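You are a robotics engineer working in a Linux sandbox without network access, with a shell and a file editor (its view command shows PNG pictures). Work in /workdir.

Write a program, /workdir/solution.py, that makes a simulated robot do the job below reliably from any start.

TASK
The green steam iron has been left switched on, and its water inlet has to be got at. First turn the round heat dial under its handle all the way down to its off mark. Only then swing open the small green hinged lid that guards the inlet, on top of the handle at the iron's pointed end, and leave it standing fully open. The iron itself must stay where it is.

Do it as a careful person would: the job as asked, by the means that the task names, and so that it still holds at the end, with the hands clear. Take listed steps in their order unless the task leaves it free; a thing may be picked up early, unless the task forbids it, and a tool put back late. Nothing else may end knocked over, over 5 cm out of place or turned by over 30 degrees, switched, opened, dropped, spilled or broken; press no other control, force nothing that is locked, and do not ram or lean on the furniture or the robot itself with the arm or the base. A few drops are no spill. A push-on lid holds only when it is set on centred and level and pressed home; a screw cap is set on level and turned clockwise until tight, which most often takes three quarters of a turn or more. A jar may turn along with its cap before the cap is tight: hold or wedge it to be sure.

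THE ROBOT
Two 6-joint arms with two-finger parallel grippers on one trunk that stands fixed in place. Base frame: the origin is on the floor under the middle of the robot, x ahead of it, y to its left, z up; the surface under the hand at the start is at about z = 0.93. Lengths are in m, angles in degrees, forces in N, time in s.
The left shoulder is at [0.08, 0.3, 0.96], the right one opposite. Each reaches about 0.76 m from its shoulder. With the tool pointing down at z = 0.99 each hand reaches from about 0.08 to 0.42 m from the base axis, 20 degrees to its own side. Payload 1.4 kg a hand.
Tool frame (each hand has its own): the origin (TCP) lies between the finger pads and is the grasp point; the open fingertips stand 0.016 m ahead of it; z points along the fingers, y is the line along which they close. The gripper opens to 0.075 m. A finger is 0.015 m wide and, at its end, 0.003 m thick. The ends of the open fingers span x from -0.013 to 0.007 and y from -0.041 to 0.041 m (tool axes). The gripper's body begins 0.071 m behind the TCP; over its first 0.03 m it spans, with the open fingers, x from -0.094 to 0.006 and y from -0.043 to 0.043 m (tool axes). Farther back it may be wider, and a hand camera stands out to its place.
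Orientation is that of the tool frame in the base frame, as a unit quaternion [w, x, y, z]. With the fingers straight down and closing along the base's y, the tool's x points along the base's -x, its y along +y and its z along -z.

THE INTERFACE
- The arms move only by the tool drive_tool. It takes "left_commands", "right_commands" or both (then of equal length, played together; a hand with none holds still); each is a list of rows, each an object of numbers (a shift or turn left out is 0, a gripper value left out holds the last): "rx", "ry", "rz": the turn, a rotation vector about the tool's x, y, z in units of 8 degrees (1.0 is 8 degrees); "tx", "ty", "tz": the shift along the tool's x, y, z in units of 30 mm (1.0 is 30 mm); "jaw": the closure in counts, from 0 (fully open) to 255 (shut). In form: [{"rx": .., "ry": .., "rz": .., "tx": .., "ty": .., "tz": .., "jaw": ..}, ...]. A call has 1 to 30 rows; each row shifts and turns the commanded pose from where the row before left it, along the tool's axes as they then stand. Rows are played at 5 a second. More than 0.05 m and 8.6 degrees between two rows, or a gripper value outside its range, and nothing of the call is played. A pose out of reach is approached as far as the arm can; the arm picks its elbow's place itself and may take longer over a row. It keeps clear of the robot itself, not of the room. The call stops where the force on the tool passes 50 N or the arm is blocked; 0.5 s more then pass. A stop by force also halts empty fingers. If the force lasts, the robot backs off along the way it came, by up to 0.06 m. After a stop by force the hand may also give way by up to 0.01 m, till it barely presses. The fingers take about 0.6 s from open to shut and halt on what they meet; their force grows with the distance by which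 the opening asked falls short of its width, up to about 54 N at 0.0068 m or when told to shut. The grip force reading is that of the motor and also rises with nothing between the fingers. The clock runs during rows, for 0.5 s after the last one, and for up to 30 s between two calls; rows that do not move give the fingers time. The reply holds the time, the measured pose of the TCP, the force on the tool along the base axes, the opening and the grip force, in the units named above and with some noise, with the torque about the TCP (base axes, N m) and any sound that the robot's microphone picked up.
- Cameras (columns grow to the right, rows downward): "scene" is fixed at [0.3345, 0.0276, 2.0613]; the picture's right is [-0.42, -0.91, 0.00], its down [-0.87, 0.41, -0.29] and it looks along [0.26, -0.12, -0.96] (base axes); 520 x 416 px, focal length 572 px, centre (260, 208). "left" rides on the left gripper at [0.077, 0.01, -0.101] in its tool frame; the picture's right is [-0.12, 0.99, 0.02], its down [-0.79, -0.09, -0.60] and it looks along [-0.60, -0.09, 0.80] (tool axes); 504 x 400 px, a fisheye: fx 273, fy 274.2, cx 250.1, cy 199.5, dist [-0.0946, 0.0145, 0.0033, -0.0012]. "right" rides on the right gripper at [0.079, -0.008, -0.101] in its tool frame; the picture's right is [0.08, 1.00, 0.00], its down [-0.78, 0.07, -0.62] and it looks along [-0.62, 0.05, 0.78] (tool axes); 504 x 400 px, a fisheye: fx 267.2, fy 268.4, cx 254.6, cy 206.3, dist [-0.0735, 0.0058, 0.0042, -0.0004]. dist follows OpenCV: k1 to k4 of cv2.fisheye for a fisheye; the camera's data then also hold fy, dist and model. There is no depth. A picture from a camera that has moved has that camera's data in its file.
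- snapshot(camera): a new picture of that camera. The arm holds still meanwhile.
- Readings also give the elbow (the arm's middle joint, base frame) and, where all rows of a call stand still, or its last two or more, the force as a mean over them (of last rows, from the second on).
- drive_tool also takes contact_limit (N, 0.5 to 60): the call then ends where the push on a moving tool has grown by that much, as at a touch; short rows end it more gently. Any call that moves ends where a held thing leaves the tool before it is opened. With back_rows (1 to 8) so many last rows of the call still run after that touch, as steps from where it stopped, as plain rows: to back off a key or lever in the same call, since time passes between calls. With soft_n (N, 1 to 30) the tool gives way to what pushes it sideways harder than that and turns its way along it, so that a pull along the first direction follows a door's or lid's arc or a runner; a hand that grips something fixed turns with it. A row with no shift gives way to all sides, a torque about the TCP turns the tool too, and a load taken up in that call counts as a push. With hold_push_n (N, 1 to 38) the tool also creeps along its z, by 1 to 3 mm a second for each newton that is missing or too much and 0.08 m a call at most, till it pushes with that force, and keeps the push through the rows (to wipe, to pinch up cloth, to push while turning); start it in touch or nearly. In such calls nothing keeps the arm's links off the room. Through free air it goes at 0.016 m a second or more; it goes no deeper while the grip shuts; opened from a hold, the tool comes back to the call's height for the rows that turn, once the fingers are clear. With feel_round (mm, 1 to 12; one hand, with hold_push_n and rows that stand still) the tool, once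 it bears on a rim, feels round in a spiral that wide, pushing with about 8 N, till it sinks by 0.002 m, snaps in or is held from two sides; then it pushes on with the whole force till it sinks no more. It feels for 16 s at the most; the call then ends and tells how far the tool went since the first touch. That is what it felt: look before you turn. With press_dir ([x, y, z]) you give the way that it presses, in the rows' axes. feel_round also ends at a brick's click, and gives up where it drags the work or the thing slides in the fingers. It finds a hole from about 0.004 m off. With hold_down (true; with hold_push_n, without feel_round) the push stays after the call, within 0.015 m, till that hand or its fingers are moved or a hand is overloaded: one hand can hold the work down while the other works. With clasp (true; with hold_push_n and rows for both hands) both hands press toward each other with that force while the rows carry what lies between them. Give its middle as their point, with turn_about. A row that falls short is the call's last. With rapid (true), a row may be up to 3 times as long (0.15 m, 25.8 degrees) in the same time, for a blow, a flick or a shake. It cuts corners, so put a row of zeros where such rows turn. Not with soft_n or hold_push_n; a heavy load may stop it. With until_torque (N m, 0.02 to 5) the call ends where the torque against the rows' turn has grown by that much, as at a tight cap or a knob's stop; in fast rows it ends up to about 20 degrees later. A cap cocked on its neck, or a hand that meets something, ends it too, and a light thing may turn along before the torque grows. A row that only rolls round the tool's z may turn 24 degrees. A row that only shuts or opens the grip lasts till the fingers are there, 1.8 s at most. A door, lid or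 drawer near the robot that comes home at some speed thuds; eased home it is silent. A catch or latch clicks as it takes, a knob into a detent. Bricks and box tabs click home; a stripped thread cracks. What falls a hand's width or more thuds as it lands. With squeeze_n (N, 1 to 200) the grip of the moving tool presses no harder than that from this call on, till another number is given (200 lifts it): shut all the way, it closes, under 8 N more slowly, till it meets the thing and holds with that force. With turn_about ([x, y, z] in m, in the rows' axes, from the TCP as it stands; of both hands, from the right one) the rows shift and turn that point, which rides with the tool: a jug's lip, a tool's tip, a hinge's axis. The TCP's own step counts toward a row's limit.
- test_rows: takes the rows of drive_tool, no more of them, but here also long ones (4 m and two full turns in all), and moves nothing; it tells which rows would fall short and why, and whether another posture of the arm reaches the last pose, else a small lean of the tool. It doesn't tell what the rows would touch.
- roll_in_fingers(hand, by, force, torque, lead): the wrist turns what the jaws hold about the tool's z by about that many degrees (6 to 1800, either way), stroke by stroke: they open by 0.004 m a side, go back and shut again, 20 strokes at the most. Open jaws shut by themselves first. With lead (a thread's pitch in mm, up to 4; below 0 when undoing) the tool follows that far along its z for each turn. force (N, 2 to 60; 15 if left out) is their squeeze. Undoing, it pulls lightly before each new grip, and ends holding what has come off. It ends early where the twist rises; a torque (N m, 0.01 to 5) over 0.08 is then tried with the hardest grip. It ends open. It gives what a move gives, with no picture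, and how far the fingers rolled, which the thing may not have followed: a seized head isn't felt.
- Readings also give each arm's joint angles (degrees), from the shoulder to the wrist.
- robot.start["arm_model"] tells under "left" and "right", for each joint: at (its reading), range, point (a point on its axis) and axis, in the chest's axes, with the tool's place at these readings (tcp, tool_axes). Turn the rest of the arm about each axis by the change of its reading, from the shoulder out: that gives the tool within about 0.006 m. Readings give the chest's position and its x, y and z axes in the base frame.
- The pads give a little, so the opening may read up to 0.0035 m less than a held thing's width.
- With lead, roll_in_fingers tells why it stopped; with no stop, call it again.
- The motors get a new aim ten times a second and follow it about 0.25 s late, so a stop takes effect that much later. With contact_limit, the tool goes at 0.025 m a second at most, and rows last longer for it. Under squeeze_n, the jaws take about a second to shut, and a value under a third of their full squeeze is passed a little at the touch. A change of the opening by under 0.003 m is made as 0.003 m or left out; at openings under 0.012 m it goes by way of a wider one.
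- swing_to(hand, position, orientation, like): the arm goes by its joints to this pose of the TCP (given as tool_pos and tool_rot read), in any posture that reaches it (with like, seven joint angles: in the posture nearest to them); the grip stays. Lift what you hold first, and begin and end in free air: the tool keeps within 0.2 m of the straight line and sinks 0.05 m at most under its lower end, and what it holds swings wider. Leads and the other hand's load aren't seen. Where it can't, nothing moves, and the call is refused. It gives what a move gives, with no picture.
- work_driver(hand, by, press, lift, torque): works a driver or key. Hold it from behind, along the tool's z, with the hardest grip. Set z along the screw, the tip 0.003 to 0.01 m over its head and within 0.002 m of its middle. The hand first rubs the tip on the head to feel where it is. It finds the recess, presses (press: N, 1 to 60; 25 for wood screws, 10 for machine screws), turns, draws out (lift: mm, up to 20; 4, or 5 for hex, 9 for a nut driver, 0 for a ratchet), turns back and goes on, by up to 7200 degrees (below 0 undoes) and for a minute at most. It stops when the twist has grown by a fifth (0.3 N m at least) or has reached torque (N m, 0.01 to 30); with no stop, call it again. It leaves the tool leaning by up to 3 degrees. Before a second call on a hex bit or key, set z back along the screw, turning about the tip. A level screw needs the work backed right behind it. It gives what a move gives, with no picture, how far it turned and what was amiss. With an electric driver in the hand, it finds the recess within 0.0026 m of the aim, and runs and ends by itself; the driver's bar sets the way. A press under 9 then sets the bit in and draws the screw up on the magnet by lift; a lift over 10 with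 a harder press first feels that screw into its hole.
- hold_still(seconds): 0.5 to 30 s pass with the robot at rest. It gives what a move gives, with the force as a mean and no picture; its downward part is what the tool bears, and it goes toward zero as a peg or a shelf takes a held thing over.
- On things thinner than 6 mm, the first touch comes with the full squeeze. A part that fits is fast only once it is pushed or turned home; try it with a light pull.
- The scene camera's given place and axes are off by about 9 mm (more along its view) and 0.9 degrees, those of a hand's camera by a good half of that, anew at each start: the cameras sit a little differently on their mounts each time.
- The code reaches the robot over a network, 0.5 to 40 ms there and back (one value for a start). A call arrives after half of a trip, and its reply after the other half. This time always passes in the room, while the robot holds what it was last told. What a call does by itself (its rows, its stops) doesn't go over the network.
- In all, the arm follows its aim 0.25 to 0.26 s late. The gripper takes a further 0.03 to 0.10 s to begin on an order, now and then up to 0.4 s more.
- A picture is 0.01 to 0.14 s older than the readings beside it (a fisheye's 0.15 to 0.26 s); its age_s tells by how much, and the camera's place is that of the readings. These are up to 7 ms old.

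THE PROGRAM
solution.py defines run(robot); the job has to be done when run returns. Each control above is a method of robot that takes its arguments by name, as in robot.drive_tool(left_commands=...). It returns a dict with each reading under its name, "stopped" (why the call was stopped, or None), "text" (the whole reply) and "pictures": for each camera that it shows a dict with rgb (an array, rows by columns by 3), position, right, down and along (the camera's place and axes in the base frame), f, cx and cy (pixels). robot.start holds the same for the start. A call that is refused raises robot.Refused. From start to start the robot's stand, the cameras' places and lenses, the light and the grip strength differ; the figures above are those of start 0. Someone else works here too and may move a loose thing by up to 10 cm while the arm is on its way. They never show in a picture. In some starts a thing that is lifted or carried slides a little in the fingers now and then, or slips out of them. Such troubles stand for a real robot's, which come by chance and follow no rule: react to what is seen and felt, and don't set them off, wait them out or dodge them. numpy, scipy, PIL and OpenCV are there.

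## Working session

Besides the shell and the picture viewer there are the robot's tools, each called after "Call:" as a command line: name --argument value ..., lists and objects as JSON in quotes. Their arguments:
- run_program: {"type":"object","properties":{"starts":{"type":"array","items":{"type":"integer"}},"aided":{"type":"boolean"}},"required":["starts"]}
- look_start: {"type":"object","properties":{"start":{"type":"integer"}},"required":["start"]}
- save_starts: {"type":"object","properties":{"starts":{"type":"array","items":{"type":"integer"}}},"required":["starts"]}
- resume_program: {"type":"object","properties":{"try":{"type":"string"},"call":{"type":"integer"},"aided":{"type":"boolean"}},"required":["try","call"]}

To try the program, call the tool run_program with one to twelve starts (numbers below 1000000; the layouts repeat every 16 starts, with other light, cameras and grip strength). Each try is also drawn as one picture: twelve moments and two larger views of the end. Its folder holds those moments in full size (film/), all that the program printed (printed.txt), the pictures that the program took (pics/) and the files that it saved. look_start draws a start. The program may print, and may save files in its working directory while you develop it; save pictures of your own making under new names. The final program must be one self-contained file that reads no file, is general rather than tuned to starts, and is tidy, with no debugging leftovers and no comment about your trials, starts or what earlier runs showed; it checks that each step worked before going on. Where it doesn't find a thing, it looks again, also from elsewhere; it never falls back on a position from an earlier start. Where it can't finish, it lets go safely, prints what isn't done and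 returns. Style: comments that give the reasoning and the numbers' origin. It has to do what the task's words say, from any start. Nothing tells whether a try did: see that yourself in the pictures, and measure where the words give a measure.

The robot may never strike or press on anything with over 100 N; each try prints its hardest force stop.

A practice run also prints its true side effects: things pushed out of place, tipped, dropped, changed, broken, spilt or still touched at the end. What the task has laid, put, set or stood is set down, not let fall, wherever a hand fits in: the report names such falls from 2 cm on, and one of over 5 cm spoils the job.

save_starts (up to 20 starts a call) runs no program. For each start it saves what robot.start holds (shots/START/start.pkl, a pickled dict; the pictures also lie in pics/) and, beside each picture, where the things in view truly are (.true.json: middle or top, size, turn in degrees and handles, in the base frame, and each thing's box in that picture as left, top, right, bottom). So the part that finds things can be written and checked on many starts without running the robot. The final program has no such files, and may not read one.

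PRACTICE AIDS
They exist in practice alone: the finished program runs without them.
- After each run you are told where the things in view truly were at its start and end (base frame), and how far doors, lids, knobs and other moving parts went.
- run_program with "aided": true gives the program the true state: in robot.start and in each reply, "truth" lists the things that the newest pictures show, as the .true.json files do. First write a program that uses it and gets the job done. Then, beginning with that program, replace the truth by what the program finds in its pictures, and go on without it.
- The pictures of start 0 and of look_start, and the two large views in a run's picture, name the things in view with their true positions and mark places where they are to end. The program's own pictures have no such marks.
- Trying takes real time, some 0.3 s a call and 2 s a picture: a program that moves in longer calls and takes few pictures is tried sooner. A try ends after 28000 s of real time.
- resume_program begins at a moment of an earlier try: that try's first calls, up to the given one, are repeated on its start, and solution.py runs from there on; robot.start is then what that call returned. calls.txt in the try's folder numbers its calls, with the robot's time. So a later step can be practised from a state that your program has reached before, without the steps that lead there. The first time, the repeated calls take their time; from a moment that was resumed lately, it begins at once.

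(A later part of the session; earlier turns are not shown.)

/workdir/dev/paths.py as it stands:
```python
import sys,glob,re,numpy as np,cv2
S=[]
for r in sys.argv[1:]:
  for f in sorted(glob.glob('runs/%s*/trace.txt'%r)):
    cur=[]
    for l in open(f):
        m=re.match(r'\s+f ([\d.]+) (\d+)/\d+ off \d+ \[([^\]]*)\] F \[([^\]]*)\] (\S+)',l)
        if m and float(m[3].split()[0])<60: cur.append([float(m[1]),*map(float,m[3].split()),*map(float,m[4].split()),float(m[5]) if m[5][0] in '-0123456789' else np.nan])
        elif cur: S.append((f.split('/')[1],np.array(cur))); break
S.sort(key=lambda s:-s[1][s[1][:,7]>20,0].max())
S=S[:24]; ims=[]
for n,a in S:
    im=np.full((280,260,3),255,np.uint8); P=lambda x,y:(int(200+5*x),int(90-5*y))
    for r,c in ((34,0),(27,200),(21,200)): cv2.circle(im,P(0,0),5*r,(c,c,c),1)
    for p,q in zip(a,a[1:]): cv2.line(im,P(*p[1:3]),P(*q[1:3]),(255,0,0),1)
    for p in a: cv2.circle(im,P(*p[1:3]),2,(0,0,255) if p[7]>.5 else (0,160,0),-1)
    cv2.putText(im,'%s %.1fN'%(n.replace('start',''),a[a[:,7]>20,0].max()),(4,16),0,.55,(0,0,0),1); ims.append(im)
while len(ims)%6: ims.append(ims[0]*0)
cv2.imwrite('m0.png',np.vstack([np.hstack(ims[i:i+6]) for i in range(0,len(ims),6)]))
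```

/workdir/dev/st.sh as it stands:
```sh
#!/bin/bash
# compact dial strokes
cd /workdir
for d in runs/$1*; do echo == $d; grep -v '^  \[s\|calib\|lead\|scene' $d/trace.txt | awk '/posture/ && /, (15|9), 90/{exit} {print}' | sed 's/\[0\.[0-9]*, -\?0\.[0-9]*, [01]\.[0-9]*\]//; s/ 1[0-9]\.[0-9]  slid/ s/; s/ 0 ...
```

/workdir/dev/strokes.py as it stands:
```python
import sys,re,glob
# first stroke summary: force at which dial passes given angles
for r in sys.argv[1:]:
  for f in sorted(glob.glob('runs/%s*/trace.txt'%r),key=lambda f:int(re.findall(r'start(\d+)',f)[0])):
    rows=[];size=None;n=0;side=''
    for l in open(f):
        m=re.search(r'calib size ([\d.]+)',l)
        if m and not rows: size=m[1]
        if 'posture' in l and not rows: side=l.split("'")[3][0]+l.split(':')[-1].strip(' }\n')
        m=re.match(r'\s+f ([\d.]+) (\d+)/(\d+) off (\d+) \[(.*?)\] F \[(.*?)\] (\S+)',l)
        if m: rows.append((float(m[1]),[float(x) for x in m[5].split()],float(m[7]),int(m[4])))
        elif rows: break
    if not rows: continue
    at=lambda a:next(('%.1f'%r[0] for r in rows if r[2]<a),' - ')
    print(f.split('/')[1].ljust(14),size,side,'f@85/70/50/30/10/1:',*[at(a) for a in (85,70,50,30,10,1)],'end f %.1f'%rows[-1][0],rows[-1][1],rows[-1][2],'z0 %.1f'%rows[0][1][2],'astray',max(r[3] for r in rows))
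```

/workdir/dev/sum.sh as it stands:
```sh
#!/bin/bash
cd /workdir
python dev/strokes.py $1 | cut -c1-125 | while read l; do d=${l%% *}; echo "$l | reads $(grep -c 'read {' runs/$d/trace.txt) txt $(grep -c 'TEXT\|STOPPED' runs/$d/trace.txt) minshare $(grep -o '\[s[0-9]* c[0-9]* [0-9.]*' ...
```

Call:
run_program --starts '[2002,2006,1105,1101,107,115,1028,1108,104,10,1113,1103]' --aided true

```text
start 2002: the program ran to its end; ended at 135 s after 117 calls; force stops 0; side effects: none; picture: runs/045_start2002/film.png
truly, at the start (base frame, m): iron heat dial middle [0.715, -0.021, 0.971], turned to 90.0 degrees (shut 0.0, open 270.0); iron filler lid middle [0.712, -0.127, 1.015], turned to 15.0 degrees (shut 0.0, open 85.0); measuring jug middle [0.515, -0.431, 0.982], turned 137.0 degrees; mobile phone middle [0.474, 0.621, 0.912], turned -88.0 degrees
truly, at the end (base frame, m): iron heat dial middle [0.715, -0.021, 0.971], turned to 0.0 degrees (shut 0.0, open 270.0); iron filler lid middle [0.713, -0.12, 1.037], turned to 85.0 degrees (shut 0.0, open 85.0); mobile phone middle [0.474, 0.621, 0.912], turned -88.0 degrees; measuring jug middle [0.515, -0.431, 0.982], turned 137.0 degrees
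truly, parts that move: iron heat dial turns from 0 (shut) to 270 (open) degrees: 90 at the start, -0 to 90 on the way, 0 at the end; iron filler lid turns from 0 (shut) to 85 (open) degrees: 15 at the start, 14.7 to 85 on the way, 85 at the end; iron steam button slides from 0 (shut) to 5 (open) mm: -0 at the start, -0 to -0 on the way, -0 at the end; iron spray button slides from 0 (shut) to 5 (open) mm: -0 at the start, -0 to -0 on the way, -0 at the end
The dial is off and the lid stands fully open.

start 2006: the program ran to its end; ended at 168 s after 137 calls; force stops 0; side effects: none; picture: runs/045_start2006/film.png
truly, at the start (base frame, m): iron heat dial middle [0.677, -0.048, 0.987], turned to 90.0 degrees (shut 0.0, open 270.0); iron filler lid middle [0.673, -0.156, 1.031], turned to 15.0 degrees (shut 0.0, open 85.0); measuring jug middle [0.457, -0.495, 0.998], turned 163.0 degrees; mobile phone middle [0.495, 0.59, 0.927], turned -132.0 degrees
truly, at the end (base frame, m): iron heat dial middle [0.677, -0.049, 0.987], turned to 0.0 degrees (shut 0.0, open 270.0); iron filler lid middle [0.673, -0.148, 1.054], turned to 85.0 degrees (shut 0.0, open 85.0); mobile phone middle [0.495, 0.59, 0.927], turned -132.0 degrees; measuring jug middle [0.457, -0.495, 0.998], turned 163.0 degrees
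truly, parts that move: iron heat dial turns from 0 (shut) to 270 (open) degrees: 90 at the start, -0 to 90 on the way, 0 at the end; iron filler lid turns from 0 (shut) to 85 (open) degrees: 15 at the start, 14.7 to 85 on the way, 85 at the end; iron steam button slides from 0 (shut) to 5 (open) mm: -0 at the start, -0 to -0 on the way, -0 at the end; iron spray button slides from 0 (shut) to 5 (open) mm: -0 at the start, -0 to -0 on the way, -0 at the end
The dial is off and the lid stands fully open.

start 1105: the program ran to its end; ended at 136 s after 119 calls; force stops 0; side effects: none; picture: runs/045_start1105/film.png
truly, at the start (base frame, m): iron heat dial middle [0.682, 0.048, 0.913], turned to 90.0 degrees (shut 0.0, open 270.0); iron filler lid middle [0.67, -0.052, 0.954], turned to 15.0 degrees (shut 0.0, open 85.0); steam iron middle [0.68, 0.031, 0.913], turned -96.0 degrees; flap pocket middle [0.791, -0.321, 0.857], its own corners [[0.711, -0.146, 0.854], [0.604, -0.274, 0.854], [0.834, -0.482, 0.856], [0.957, -0.333, 0.857]], 100% lying open; iron spray button middle [0.675, -0.015, 0.965], slid to -0.0 (shut 0.0, open 0.004); iron steam button middle [0.678, 0.012, 0.971], slid to -0.0 (shut 0.0, open 0.004); mobile phone middle [0.571, 0.675, 0.857], turned -68.0 degrees
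truly, at the end (base frame, m): iron heat dial middle [0.682, 0.047, 0.913], turned to 0.0 degrees (shut 0.0, open 270.0); iron filler lid middle [0.672, -0.045, 0.975], turned to 85.0 degrees (shut 0.0, open 85.0); steam iron middle [0.68, 0.031, 0.913], turned -96.0 degrees; iron steam button middle [0.678, 0.012, 0.971], slid to -0.0 (shut 0.0, open 0.004); mobile phone middle [0.571, 0.675, 0.857], turned -68.0 degrees; iron spray button middle [0.675, -0.015, 0.965], slid to -0.0 (shut 0.0, open 0.004)
truly, parts that move: iron heat dial turns from 0 (shut) to 270 (open) degrees: 90 at the start, -0 to 90 on the way, 0 at the end; iron filler lid turns from 0 (shut) to 85 (open) degrees: 15 at the start, 14.7 to 85 on the way, 85 at the end; iron spray button slides from 0 (shut) to 4 (open) mm: -0 at the start, -0 to -0 on the way, -0 at the end; iron steam button slides from 0 (shut) to 4 (open) mm: -0 at the start, -0 to -0 on the way, -0 at the end
The dial is off and the lid stands fully open.

start 1101: the program ran to its end; ended at 183 s after 158 calls; force stops 0; side effects: none; picture: runs/045_start1101/film.png
truly, at the start (base frame, m): iron heat dial middle [0.701, 0.035, 0.989], turned to 90.0 degrees (shut 0.0, open 270.0); iron filler lid middle [0.71, -0.073, 1.033], turned to 15.0 degrees (shut 0.0, open 85.0); measuring jug middle [0.545, -0.277, 1.0], turned -88.0 degrees; mobile phone middle [0.456, 0.711, 0.928], turned -88.0 degrees; wallet middle [0.388, 0.838, 0.934], turned -92.0 degrees
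truly, at the end (base frame, m): iron heat dial middle [0.703, 0.035, 0.989], turned to 0.0 degrees (shut 0.0, open 270.0); iron filler lid middle [0.71, -0.064, 1.055], turned to 85.0 degrees (shut 0.0, open 85.0); mobile phone middle [0.456, 0.711, 0.928], turned -88.0 degrees; measuring jug middle [0.545, -0.277, 1.0], turned -88.0 degrees; wallet middle [0.388, 0.838, 0.934], turned -92.0 degrees
truly, parts that move: iron heat dial turns from 0 (shut) to 270 (open) degrees: 90 at the start, -0 to 90 on the way, 0 at the end; iron filler lid turns from 0 (shut) to 85 (open) degrees: 15 at the start, 14.6 to 85 on the way, 85 at the end; iron steam button slides from 0 (shut) to 5 (open) mm: -0 at the start, -0 to -0 on the way, -0 at the end; iron spray button slides from 0 (shut) to 5 (open) mm: -0 at the start, -0 to -0 on the way, -0 at the end
The dial is off and the lid stands fully open.

start 107: the program ran to its end; ended at 143 s after 116 calls; force stops 0; side effects: none; picture: runs/045_start107/film.png
truly, at the start (base frame, m): iron heat dial middle [0.7, 0.047, 0.996], turned to 90.0 degrees (shut 0.0, open 270.0); iron filler lid middle [0.703, -0.062, 1.041], turned to 15.0 degrees (shut 0.0, open 85.0); measuring jug middle [0.521, -0.344, 1.008], turned 60.0 degrees
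truly, at the end (base frame, m): iron heat dial middle [0.701, 0.047, 0.996], turned to 0.1 degrees (shut 0.0, open 270.0); iron filler lid middle [0.703, -0.054, 1.064], turned to 85.0 degrees (shut 0.0, open 85.0); measuring jug middle [0.521, -0.344, 1.008], turned 60.0 degrees
truly, parts that move: iron heat dial turns from 0 (shut) to 270 (open) degrees: 90 at the start, -0 to 90 on the way, 0.1 at the end; iron filler lid turns from 0 (shut) to 85 (open) degrees: 15 at the start, 14.7 to 85 on the way, 85 at the end; iron steam button slides from 0 (shut) to 5 (open) mm: -0 at the start, -0 to -0 on the way, -0 at the end; iron spray button slides from 0 (shut) to 5 (open) mm: -0 at the start, -0 to -0 on the way, -0 at the end
The dial is off and the lid stands fully open.

start 115: the program ran to its end; ended at 151 s after 125 calls; force stops 0; side effects: none; picture: runs/045_start115/film.png
truly, at the start (base frame, m): iron heat dial middle [0.682, -0.014, 0.965], turned to 90.0 degrees (shut 0.0, open 270.0); iron filler lid middle [0.679, -0.12, 1.009], turned to 15.0 degrees (shut 0.0, open 85.0); measuring jug middle [0.468, -0.415, 0.976], turned 32.0 degrees
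truly, at the end (base frame, m): iron heat dial middle [0.683, -0.014, 0.965], turned to 0.0 degrees (shut 0.0, open 270.0); iron filler lid middle [0.679, -0.112, 1.031], turned to 85.0 degrees (shut 0.0, open 85.0); measuring jug middle [0.468, -0.415, 0.976], turned 32.0 degrees
truly, parts that move: iron heat dial turns from 0 (shut) to 270 (open) degrees: 90 at the start, -0 to 90 on the way, 0 at the end; iron filler lid turns from 0 (shut) to 85 (open) degrees: 15 at the start, 14.7 to 85 on the way, 85 at the end; iron steam button slides from 0 (shut) to 5 (open) mm: -0 at the start, -0 to -0 on the way, -0 at the end; iron spray button slides from 0 (shut) to 5 (open) mm: -0 at the start, -0 to -0 on the way, -0 at the end
The dial is off and the lid stands fully open.

start 1028: the program ran to its end; ended at 135 s after 118 calls; force stops 0; side effects: none; picture: runs/045_start1028/film.png
truly, at the start (base frame, m): iron heat dial middle [0.652, 0.044, 0.879], turned to 90.0 degrees (shut 0.0, open 270.0); iron filler lid middle [0.656, -0.053, 0.92], turned to 15.0 degrees (shut 0.0, open 85.0); measuring jug middle [0.497, -0.381, 0.89], turned 75.0 degrees; mobile phone middle [0.418, 0.604, 0.825], turned -59.0 degrees; steam iron middle [0.653, 0.028, 0.88], turned -88.0 degrees; iron cord middle [0.778, 0.29, 0.856]; iron steam button middle [0.653, 0.009, 0.936], slid to -0.0 (shut 0.0, open 0.004); iron spray button middle [0.654, -0.017, 0.931], slid to -0.0 (shut 0.0, open 0.004); lining piece middle [0.797, 0.43, 0.822], its own corners [[0.645, 0.53, 0.822], [0.672, 0.308, 0.822], [0.94, 0.339, 0.824], [0.915, 0.555, 0.822]], 96% lying open
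truly, at the end (base frame, m): iron heat dial middle [0.653, 0.044, 0.879], turned to 0.0 degrees (shut 0.0, open 270.0); iron filler lid middle [0.656, -0.046, 0.94], turned to 85.0 degrees (shut 0.0, open 85.0); measuring jug middle [0.497, -0.381, 0.89], turned 75.0 degrees; mobile phone middle [0.418, 0.604, 0.825], turned -59.0 degrees; steam iron middle [0.653, 0.028, 0.88], turned -88.0 degrees; iron cord middle [0.78, 0.29, 0.856]; iron steam button middle [0.654, 0.009, 0.936], slid to -0.0 (shut 0.0, open 0.004); iron spray button middle [0.655, -0.017, 0.931], slid to -0.0 (shut 0.0, open 0.004); lining piece middle [0.797, 0.43, 0.822], its own corners [[0.645, 0.53, 0.822], [0.672, 0.308, 0.822], [0.94, 0.339, 0.824], [0.915, 0.555, 0.822]], 96% lying open
truly, parts that move: iron heat dial turns from 0 (shut) to 270 (open) degrees: 90 at the start, -0 to 90 on the way, 0 at the end; iron filler lid turns from 0 (shut) to 85 (open) degrees: 15 at the start, 14.8 to 85 on the way, 85 at the end; iron steam button slides from 0 (shut) to 4 (open) mm: -0 at the start, -0 to -0 on the way, -0 at the end; iron spray button slides from 0 (shut) to 4 (open) mm: -0 at the start, -0 to -0 on the way, -0 at the end
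The dial is off and the lid stands fully open.

start 1108: the program ran to its end; ended at 135 s after 118 calls; force stops 0; side effects: none; picture: runs/045_start1108/film.png
truly, at the start (base frame, m): iron heat dial middle [0.652, 0.044, 0.879], turned to 90.0 degrees (shut 0.0, open 270.0); iron filler lid middle [0.656, -0.053, 0.92], turned to 15.0 degrees (shut 0.0, open 85.0); measuring jug middle [0.497, -0.381, 0.89], turned 75.0 degrees; mobile phone middle [0.418, 0.604, 0.825], turned -59.0 degrees; steam iron middle [0.653, 0.028, 0.88], turned -88.0 degrees; iron cord middle [0.778, 0.29, 0.856]; iron steam button middle [0.653, 0.009, 0.936], slid to -0.0 (shut 0.0, open 0.004); iron spray button middle [0.654, -0.017, 0.931], slid to -0.0 (shut 0.0, open 0.004); lining piece middle [0.797, 0.43, 0.822], its own corners [[0.645, 0.53, 0.822], [0.672, 0.308, 0.822], [0.94, 0.339, 0.824], [0.915, 0.555, 0.822]], 96% lying open
truly, at the end (base frame, m): iron heat dial middle [0.653, 0.044, 0.879], turned to 0.0 degrees (shut 0.0, open 270.0); iron filler lid middle [0.656, -0.046, 0.94], turned to 85.0 degrees (shut 0.0, open 85.0); measuring jug middle [0.497, -0.381, 0.89], turned 75.0 degrees; mobile phone middle [0.418, 0.604, 0.825], turned -59.0 degrees; steam iron middle [0.653, 0.028, 0.88], turned -88.0 degrees; iron cord middle [0.779, 0.291, 0.856]; iron steam button middle [0.654, 0.009, 0.936], slid to -0.0 (shut 0.0, open 0.004); iron spray button middle [0.655, -0.017, 0.931], slid to -0.0 (shut 0.0, open 0.004); lining piece middle [0.797, 0.43, 0.822], its own corners [[0.645, 0.53, 0.822], [0.672, 0.308, 0.822], [0.94, 0.339, 0.824], [0.915, 0.555, 0.822]], 96% lying open
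truly, parts that move: iron heat dial turns from 0 (shut) to 270 (open) degrees: 90 at the start, -0 to 90 on the way, 0 at the end; iron filler lid turns from 0 (shut) to 85 (open) degrees: 15 at the start, 14.8 to 85 on the way, 85 at the end; iron steam button slides from 0 (shut) to 4 (open) mm: -0 at the start, -0 to -0 on the way, -0 at the end; iron spray button slides from 0 (shut) to 4 (open) mm: -0 at the start, -0 to -0 on the way, -0 at the end
The dial is off and the lid stands fully open.

start 104: the program ran to its end; ended at 140 s after 117 calls; force stops 0; side effects: none; picture: runs/045_start104/film.png
truly, at the start (base frame, m): iron heat dial middle [0.697, -0.048, 0.966], turned to 90.0 degrees (shut 0.0, open 270.0); iron filler lid middle [0.685, -0.154, 1.01], turned to 15.0 degrees (shut 0.0, open 85.0)
truly, at the end (base frame, m): iron heat dial middle [0.698, -0.048, 0.966], turned to 0.0 degrees (shut 0.0, open 270.0); iron filler lid middle [0.686, -0.146, 1.032], turned to 85.0 degrees (shut 0.0, open 85.0)
truly, parts that move: iron heat dial turns from 0 (shut) to 270 (open) degrees: 90 at the start, -0 to 90 on the way, 0 at the end; iron filler lid turns from 0 (shut) to 85 (open) degrees: 15 at the start, 14.7 to 85 on the way, 85 at the end; iron steam button slides from 0 (shut) to 5 (open) mm: -0 at the start, -0 to -0 on the way, -0 at the end; iron spray button slides from 0 (shut) to 5 (open) mm: -0 at the start, -0 to -0 on the way, -0 at the end
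The dial is off and the lid stands fully open.

start 10: the program ran to its end; ended at 135 s after 117 calls; force stops 0; side effects: none; picture: runs/045_start10/film.png
truly, at the start (base frame, m): iron heat dial middle [0.718, -0.054, 0.912], turned to 90.0 degrees (shut 0.0, open 270.0); iron filler lid middle [0.708, -0.153, 0.953], turned to 15.0 degrees (shut 0.0, open 85.0); measuring jug middle [0.521, -0.308, 0.922], turned 132.0 degrees; mobile phone middle [0.61, 0.605, 0.856], turned -104.0 degrees
truly, at the end (base frame, m): iron heat dial middle [0.719, -0.054, 0.912], turned to 0.0 degrees (shut 0.0, open 270.0); iron filler lid middle [0.709, -0.146, 0.973], turned to 85.0 degrees (shut 0.0, open 85.0); measuring jug middle [0.521, -0.308, 0.922], turned 132.0 degrees; mobile phone middle [0.61, 0.605, 0.856], turned -104.0 degrees
truly, parts that move: iron heat dial turns from 0 (shut) to 270 (open) degrees: 90 at the start, -0 to 90 on the way, 0 at the end; iron filler lid turns from 0 (shut) to 85 (open) degrees: 15 at the start, 14.7 to 85 on the way, 85 at the end; iron steam button slides from 0 (shut) to 4 (open) mm: -0 at the start, -0 to -0 on the way, -0 at the end; iron spray button slides from 0 (shut) to 4 (open) mm: -0 at the start, -0 to -0 on the way, -0 at the end
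The dial is off and the lid stands fully open.

start 1113: the program ran to its end; ended at 232 s after 181 calls; force stops 0; side effects: none; picture: runs/045_start1113/film.png
truly, at the start (base frame, m): iron heat dial middle [0.722, 0.036, 0.886], turned to 90.0 degrees (shut 0.0, open 270.0); iron filler lid middle [0.719, -0.062, 0.926], turned to 15.0 degrees (shut 0.0, open 85.0); measuring jug middle [0.548, -0.244, 0.896], turned 61.0 degrees; mobile phone middle [0.548, 0.602, 0.832], turned -125.0 degrees; steam iron middle [0.722, 0.02, 0.886], turned -92.0 degrees; iron cord middle [0.838, 0.286, 0.865]; iron steam button middle [0.721, 0.001, 0.943], slid to -0.0 (shut 0.0, open 0.004)
truly, at the end (base frame, m): iron heat dial middle [0.723, 0.035, 0.886], turned to 0.0 degrees (shut 0.0, open 270.0); iron filler lid middle [0.719, -0.055, 0.946], turned to 85.0 degrees (shut 0.0, open 85.0); measuring jug middle [0.548, -0.244, 0.896], turned 61.0 degrees; mobile phone middle [0.548, 0.602, 0.832], turned -125.0 degrees
truly, parts that move: iron heat dial turns from 0 (shut) to 270 (open) degrees: 90 at the start, -0 to 90 on the way, 0 at the end; iron filler lid turns from 0 (shut) to 85 (open) degrees: 15 at the start, 14.7 to 85 on the way, 85 at the end; iron steam button slides from 0 (shut) to 4 (open) mm: -0 at the start, -0 to -0 on the way, -0 at the end; iron spray button slides from 0 (shut) to 4 (open) mm: -0 at the start, -0 to -0 on the way, -0 at the end
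The dial is off and the lid stands fully open.

start 1103: the program ran to its end; ended at 127 s after 96 calls; force stops 0; side effects: none; picture: runs/045_start1103/film.png
truly, at the start (base frame, m): iron heat dial middle [0.689, 0.023, 1.007], turned to 90.0 degrees (shut 0.0, open 270.0); iron filler lid middle [0.695, -0.086, 1.052], turned to 15.0 degrees (shut 0.0, open 85.0); measuring jug middle [0.515, -0.351, 1.019], turned 2.0 degrees; mobile phone middle [0.425, 0.687, 0.946], turned -75.0 degrees
truly, at the end (base frame, m): iron heat dial middle [0.689, 0.023, 1.007], turned to 0.0 degrees (shut 0.0, open 270.0); iron filler lid middle [0.695, -0.078, 1.075], turned to 85.0 degrees (shut 0.0, open 85.0); mobile phone middle [0.425, 0.687, 0.946], turned -75.0 degrees; measuring jug middle [0.515, -0.351, 1.019], turned 2.0 degrees
truly, parts that move: iron heat dial turns from 0 (shut) to 270 (open) degrees: 90 at the start, -0 to 90 on the way, 0 at the end; iron filler lid turns from 0 (shut) to 85 (open) degrees: 15 at the start, 14.8 to 85 on the way, 85 at the end; iron steam button slides from 0 (shut) to 5 (open) mm: -0 at the start, -0 to -0 on the way, -0 at the end; iron spray button slides from 0 (shut) to 5 (open) mm: -0 at the start, -0 to -0 on the way, -0 at the end
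The dial is off and the lid stands fully open.
```

```bash
cd /workdir && dev/sum.sh 045; python3 dev/paths.py 045 039; dev/st.sh 045_start2006 | cut -c1-90; dev/st.sh 045_start1101 | cut -c1-90
```

```text
045_start10    0.896 r(95, 23, 90) f 15.0 15.5 15.0 14.5 13.5 13.5 end f 14.2 [-20.8, 5.4, 7.8] -0.0 z0 8.0 | reads 4 txt 0 minshare 0.69
045_start104   0.953 r(95, 23, 90) f 14.8 14.8 14.2 13.5 12.8 12.8 end f 13.2 [-22.0, 5.9, 7.3] -0.0 z0 7.0 | reads 4 txt 0 minshare 0.66
045_start107   0.984 r(95, 23, 90) f 10.5 10.5 5.5 6.2 8.2 8.5 end f 10.0 [-24.8, 5.6, 7.6] -0.0 z0 7.5 ast | reads 4 txt 0 minshare 0.66
045_start115   0.947 r(95, 23, 90) f 16.8 17.2 9.6 10.1 10.6 10.6 end f 11.4 [-21.4, 5.8, 7.2] -0.0 z0 6.9 | reads 4 txt 0 minshare 0.67
045_start1028  0.876 r(95, 23, 90) f 9.5 9.8 9.8 9.0 8.2 4.1 end f 5.6 [-19.1, 6.4, 8.3] -0.0 z0 8.5 astray | reads 8 txt 0 minshare 0.58
045_start1101  0.970 r(95, 23, 90) f 16.2 18.0 18.0  -   -   -  end f 17.5 [-15.8, -2.0, 7.3] 35.8 z0 7.5 a | reads 5 txt 0 minshare 0.70
045_start1103  0.981 r(95, 23, 90) f 2.5 3.0 3.8 3.0 1.4 0.6 end f 2.1 [-21.0, 6.9, 7.4] -0.0 z0 7.9 astray | reads 4 txt 0 minshare 0.66
045_start1105  0.909 r(95, 23, 90) f 15.5 16.0 15.5 14.8 14.0 14.0 end f 9.8 [-21.6, 4.9, 8.1] -0.0 z0 8.2 | reads 4 txt 0 minshare 0.66
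045_start1108  0.874 r(95, 23, 90) f 10.5 11.8 10.8 10.0 9.2 9.2 end f 5.6 [-21.9, 5.5, 7.8] -0.0 z0 7.6 as | reads 8 txt 0 minshare 0.58
045_start1113  0.887 l(86, 23, 90) f 5.5 5.5 5.5 5.5 2.8 2.8 end f 7.9 [-25.5, 2.5, 8.6] -0.0 z0 9.0 astray | reads 9 txt 0 minshare 0.67
045_start2002  0.962 r(95, 23, 90) f 14.8 14.8 7.4 6.9 7.1 7.1 end f 8.1 [-22.4, 5.6, 7.4] -0.0 z0 7.4 astr | reads 4 txt 0 minshare 0.70
045_start2006  0.967 r(95, 23, 90) f 12.5 13.2 13.2  -   -   -  end f 13.2 [-15.2, -2.9, 7.8] 32.8 z0 8.0 a | reads 5 txt 0 minshare 0.70
== runs/045_start2006
 posture {'side': 'right', 'posture': (95, 23, 90)}
 read {'angle': np.int64(90), 'score': 0.29, 'truth': [90.0, 15.0]}
 f 0.0 0/58 [ 2.1 -25.3 8. ] F [ 4. -4.4 6.7] 90.0 s [-0.8 0.6 1.8]
 f 1.0 0/58 [ 1.5 -24.5 7.9] F [ 2.5 -3. 9.2] 90.0 s [-1.4 0.3 2.4]
 f 2.0 1/58 [ 0.6 -24.2 7.8] F [ 3.8 -2.9 9.3] 90.0 s [-1.7 -0. 1.8]
 f 2.8 3/58 [ -1.5 -24.1 7.9] F [ 4.6 -2.3 10. ] 89.9 s [-1.4 -0.2 1.6]
 f 3.2 5/58 [ -2.6 -24.1 7.9] F [ 6.1 -0.9 10.7] 89.9 s [-1.6 -0. 1.8]
 f 3.8 5/58 [ -2.7 -24. 7.9] F [ 7.8 -7.1 11.5] 89.8 s [-1.9 -0. 1.8]
 f 4.8 5/58 [ -2.6 -24. 7.9] F [ 6.8 -4.3 12.3] 89.7 s [-1.9 -0.2 2.2]
 f 5.8 5/58 [ -2.7 -24.1 7.8] F [ 7.3 -4.3 14.2] 89.7 s [-1.8 -0. 2.2]
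 f 6.8 5/58 [ -2.7 -23.9 7.9] F [ 8. -10. 13.9] 89.5 s [-2.1 0.1 2.3]
 f 7.8 5/58 [ -2.9 -24. 7.8] F [ 7.9 -9.6 15.4] 89.3 s [-2.2 0.2 2.4]
 f 8.8 5/58 [ -3. -23.8 7.8] F [10.1 -9.1 17.9] 89.0 s [-2. -0.2 2.4]
 f 9.8 5/58 [ -3. -23.9 7.8] F [ 9.8 -11.3 15.7] 88.8 s [-1.9 0. 2.2]
 f 10.8 5/58 [ -3.2 -23.5 7.9] F [ 9.6 -12.2 16.3] 88.2 s [-2.1 0.2 2.3]
 f 11.8 6/58 [ -3.6 -23. 7.8] F [ 11.1 -13.1 16.7] 86.7 s [-2. 0.1 2.2]
 f 12.5 7/58 [ -4.1 -20.1 8. ] F [ 8.6 -11.3 15. ] 84.1 s [-2. 0.1 2.2]
 f 13.2 11/58 [ -6.6 -18.6 7.9] F [ 9.2 -10.8 14.9] 75.5 s [-2.1 0. 2.3]
 f 13.2 14/58 [ -8.8 -16.7 7.9] F [ 7.3 -9. 15.7] 68.4 s [-1.9 -0.1 2.4]
 f 13.5 18/58 [-10.5 -14.8 7.9] F [ 7.3 -8.8 14.9] 61.8 s [-1.8 0.1 2.4]
 f 13.5 23/58 [-12.5 -12.1 7.8] F [ 7.4 -9.9 14.3] 53.0 s [-2. -0. 2.5]
 f 13.2 27/58 [-13.9 -9.3 7.8] F [ 6.2 -10.9 16.4] 44.8 s [-1.9 -0. 2.5]
 f 13.2 38/58 [-15.2 -2.9 7.8] F [ 6. -8.3 14.6] 32.8 s [-1.8 -0.1 2.8]
 read {'angle': np.int64(32), 'score': 0.292, 'truth': [32.8, 14.8]}
 f 0.0 1/32 [-22. -14.3 8. ] F [ 2.3 -6.5 10.3] 32.3 s [0.5 0.9 1.1]
 f 0.8 3/32 [-22.7 -13.1 7.9] F [ 2.2 -5.5 11.2] 32.3 s [0.8 1.3 1.7]
 f 1.2 5/32 [-24. -10.7 7.8] F [ 0.9 -4. 11.2] 32.0 s [1.2 1.5 1.7]
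 f 1.8 8/32 [-24.9 -8.4 7.8] F [ 2.1 -5.9 12.4] 31.9 s [0.1 1. 2. ]
 f 2.0 9/32 [-25. -7.4 7.8] F [ 2.8 -8.4 13.7] 31.7 s [-0.1 1.2 1.7]
 f 2.8 9/32 [-25.2 -7.2 7.8] F [ 3.9 -11. 14.1] 31.4 s [-0. 1.3 1.8]
 f 3.8 9/32 [-25.3 -6.9 7.8] F [ 2.3 -8. 15.6] 30.6 s [0. 1.3 2.1]
 f 4.8 11/32 [-25.7 -5.7 7.7] F [ 2.5 -11.1 15.4] 27.3 s [-0.2 1.4 2.1]
 f 5.2 13/32 [-26. -3.7 7.8] F [ 1.9 -10.2 16.1] 22.0 s [-0. 1.4 2.2]
 f 5.8 15/32 [-26.2 -1.5 7.8] F [ 1.7 -10.3 17.2] 16.1 s [-0. 1.5 2.4]
 f 6.2 21/32 [-25.1 4.4 7.7] F [-0.9 -5.7 15.7] -0.0 s [-0.1 1. 2.9]
 read {'angle': np.int64(0), 'score': 0.297, 'truth': [0.0, 14.7]}
== runs/045_start1101
 posture {'side': 'right', 'posture': (95, 23, 90)}
 read {'angle': np.int64(89), 'score': 0.291, 'truth': [90.0, 15.0]}
 f 0.0 0/58 [ 2. -25.6 7.5] F [ 2.4 -3.4 8.3] 90.0 s [-1.5 -0.2 1.8]
 f 1.0 0/58 [ 2. -25.5 7.5] F [ 3.9 -4.6 7.5] 90.0 s [-2. -0.2 1.7]
 f 2.0 0/58 [ 2. -25.5 7.5] F [ 6.1 -6.8 10. ] 89.9 s [-2.5 -0.3 1.5]
 f 3.0 0/58 [ 1.9 -25.4 7.5] F [ 5. -2.7 11.5] 89.9 s [-2.9 -0.4 1.3]
 f 4.0 0/58 [ 1.8 -25.4 7.5] F [ 7.4 -5.3 12.6] 89.8 s [-3.2 -0.6 1.4]
 f 5.0 0/58 [ 1.6 -25.3 7.6] F [ 5.2 -3. 13.3] 89.8 s [-3.4 -0.5 1.5]
 f 6.0 0/58 [ 1.5 -25.2 7.6] F [ 9.2 -7.4 14.1] 89.7 s [-3.5 -0.7 1.7]
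 f 7.0 0/58 [ 1.2 -25. 7.5] F [ 9. -8.7 15.3] 89.5 s [-3.7 -0.6 1.8]
 f 8.0 0/58 [ 1.1 -25. 7.4] F [ 8.5 -6.8 16.4] 89.5 s [-3.8 -0.6 2.1]
 f 9.0 1/58 [ 0.3 -24.4 7.5] F [ 8.4 -7.1 16.5] 89.1 s [-4.2 -0.7 2.2]
 f 9.8 3/58 [ -1.2 -23.6 7.5] F [10.2 -8.4 16.1] 89.0 s [-4.2 -0.6 1.9]
 f 10.2 5/58 [ -3. -22.6 7.5] F [ 10.2 -10.5 15.9] 88.8 s [-4.1 -0.8 1.9]
 f 10.8 5/58 [ -3.1 -22.6 7.5] F [ 9.8 -9.6 17.7] 88.7 s [-4.1 -0.7 1.7]
 f 11.8 5/58 [ -3.1 -22.6 7.5] F [10.8 -9.3 16.8] 88.7 s [-4.2 -0.8 1.7]
 f 12.8 5/58 [ -3.2 -22.6 7.5] F [ 10.4 -12.3 16.1] 88.6 s [-4. -0.5 1.4]
 f 13.8 5/58 [ -3.1 -22.5 7.5] F [ 10.9 -13.4 18.2] 88.5 s [-4. -0.5 1.2]
 f 14.8 5/58 [ -3.2 -22.5 7.5] F [ 11.3 -14.8 18.2] 88.4 s [-4. -0.3 1.8]
 f 15.8 7/58 [ -4.1 -19.8 7.5] F [ 9.8 -13.5 16. ] 85.5 s [-4.2 0.1 1.7]
 f 16.2 7/58 [ -4.4 -19.6 7.6] F [ 11.7 -16. 16.6] 84.7 s [-4. 0.2 1.8]
 f 17.2 8/58 [ -4.7 -19.5 7.6] F [ 11. -15.9 17.9] 83.8 s [-4.2 0.4 1.9]
 f 18.0 8/58 [ -5.2 -19.2 7.5] F [ 11.7 -17.9 16.4] 82.2 s [-4.5 0.3 2. ]
 f 18.0 9/58 [ -5.7 -18.9 7.5] F [ 12.3 -16.9 15.8] 80.7 s [-4.4 0.5 2. ]
 f 18.0 10/58 [ -6.7 -18.3 7.5] F [ 10.1 -14.9 16.5] 77.1 s [-4.3 0.5 2.1]
 f 18.0 12/58 [ -7.9 -17.4 7.6] F [ 8.2 -15.1 15.5] 73.4 s [-4.1 0.5 1.6]
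 f 18.0 14/58 [ -9. -16.5 7.5] F [ 9. -15.5 15.2] 69.4 s [-4.1 0.1 1.1]
 f 18.0 17/58 [-10.2 -15.4 7.5] F [ 7.3 -13.9 15.6] 65.4 s [-4.7 -0.2 1.2]
 f 18.0 20/58 [-11.8 -13.4 7.6] F [ 6.9 -14.8 15.9] 58.9 s [-6.6 -1. 0.9]
 f 18.0 24/58 [-13.2 -10.9 7.5] F [ 6.4 -13.2 15.4] 52.7 s [-6.9 -1.2 1.2]
 f 18.0 30/58 [-14.6 -7.2 7.5] F [ 7.4 -13.7 15.6] 44.7 s [-7. -1.4 1.4]
 f 17.5 39/58 [-15.8 -2. 7.3] F [ 8.3 -14.1 16.9] 35.8 s [-5.2 -0.5 1.2]
 read {'angle': np.int64(32), 'score': 0.293, 'truth': [33.2, 14.7]}
 f 0.0 1/32 [-19.6 -13.3 7.6] F [ 3.7 -6.2 9.9] 33.1 s [-1.9 -0.1 0.6]
 f 1.0 1/32 [-19.7 -13.4 7.3] F [ 3. -4.2 12.5] 33.1 s [-2.7 -0.2 0.9]
 f 2.0 1/32 [-19.8 -13.2 7.4] F [ 6.7 -9.4 13.3] 32.8 s [-2.7 -0.3 0.9]
 f 3.0 1/32 [-19.9 -13. 7.4] F [ 5. -9.5 14.1] 32.2 s [-2.9 -0.1 1.1]
 f 4.0 2/32 [-20. -12.8 7.3] F [ 4.5 -7.3 14.7] 31.9 s [-3.4 -0.3 1.2]
 f 4.8 4/32 [-20.8 -10.9 7.3] F [ 4.3 -5.1 15.7] 27.8 s [-3.4 -0.3 1.5]
 f 5.2 6/32 [-21.3 -9.4 7.3] F [ 4.3 -9.3 15.7] 24.6 s [-2.4 0.1 1.5]
 f 5.8 8/32 [-21.8 -7.6 7.3] F [ 4. -10.1 16.3] 21.1 s [-2.8 0. 1.2]
 f 6.2 10/32 [-22.2 -5.5 7.3] F [ 4. -10.5 15.8] 16.9 s [-2.6 -0.1 1.1]
 f 6.8 13/32 [-22.5 -2.9 7.4] F [ 2.8 -10. 15.9] 11.8 s [-2.3 0.4 1.2]
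 f 7.0 20/32 [-22.4 2.7 7.2] F [ 2.4 -6.6 14.1] 0.6 s [-2.5 -0.1 1.1]
 f 6.2 20/32 [-22.5 3.6 7.3] F [ 4.1 -11.2 16.3] -0.0 s [-2.2 0.7 1. ]
 f 7.2 21/32 [-22.6 4.2 7.3] F [ 3.6 -13.6 16.5] -0.0 s [-2.5 0.6 1.1]
 f 8.0 22/32 [-22.8 5.1 7.2] F [ 3.3 -13.2 16.2] -0.0 s [-2.1 0.6 1. ]
 read {'angle': np.int64(1), 'score': 0.297, 'truth': [0.0, 14.6]}
```

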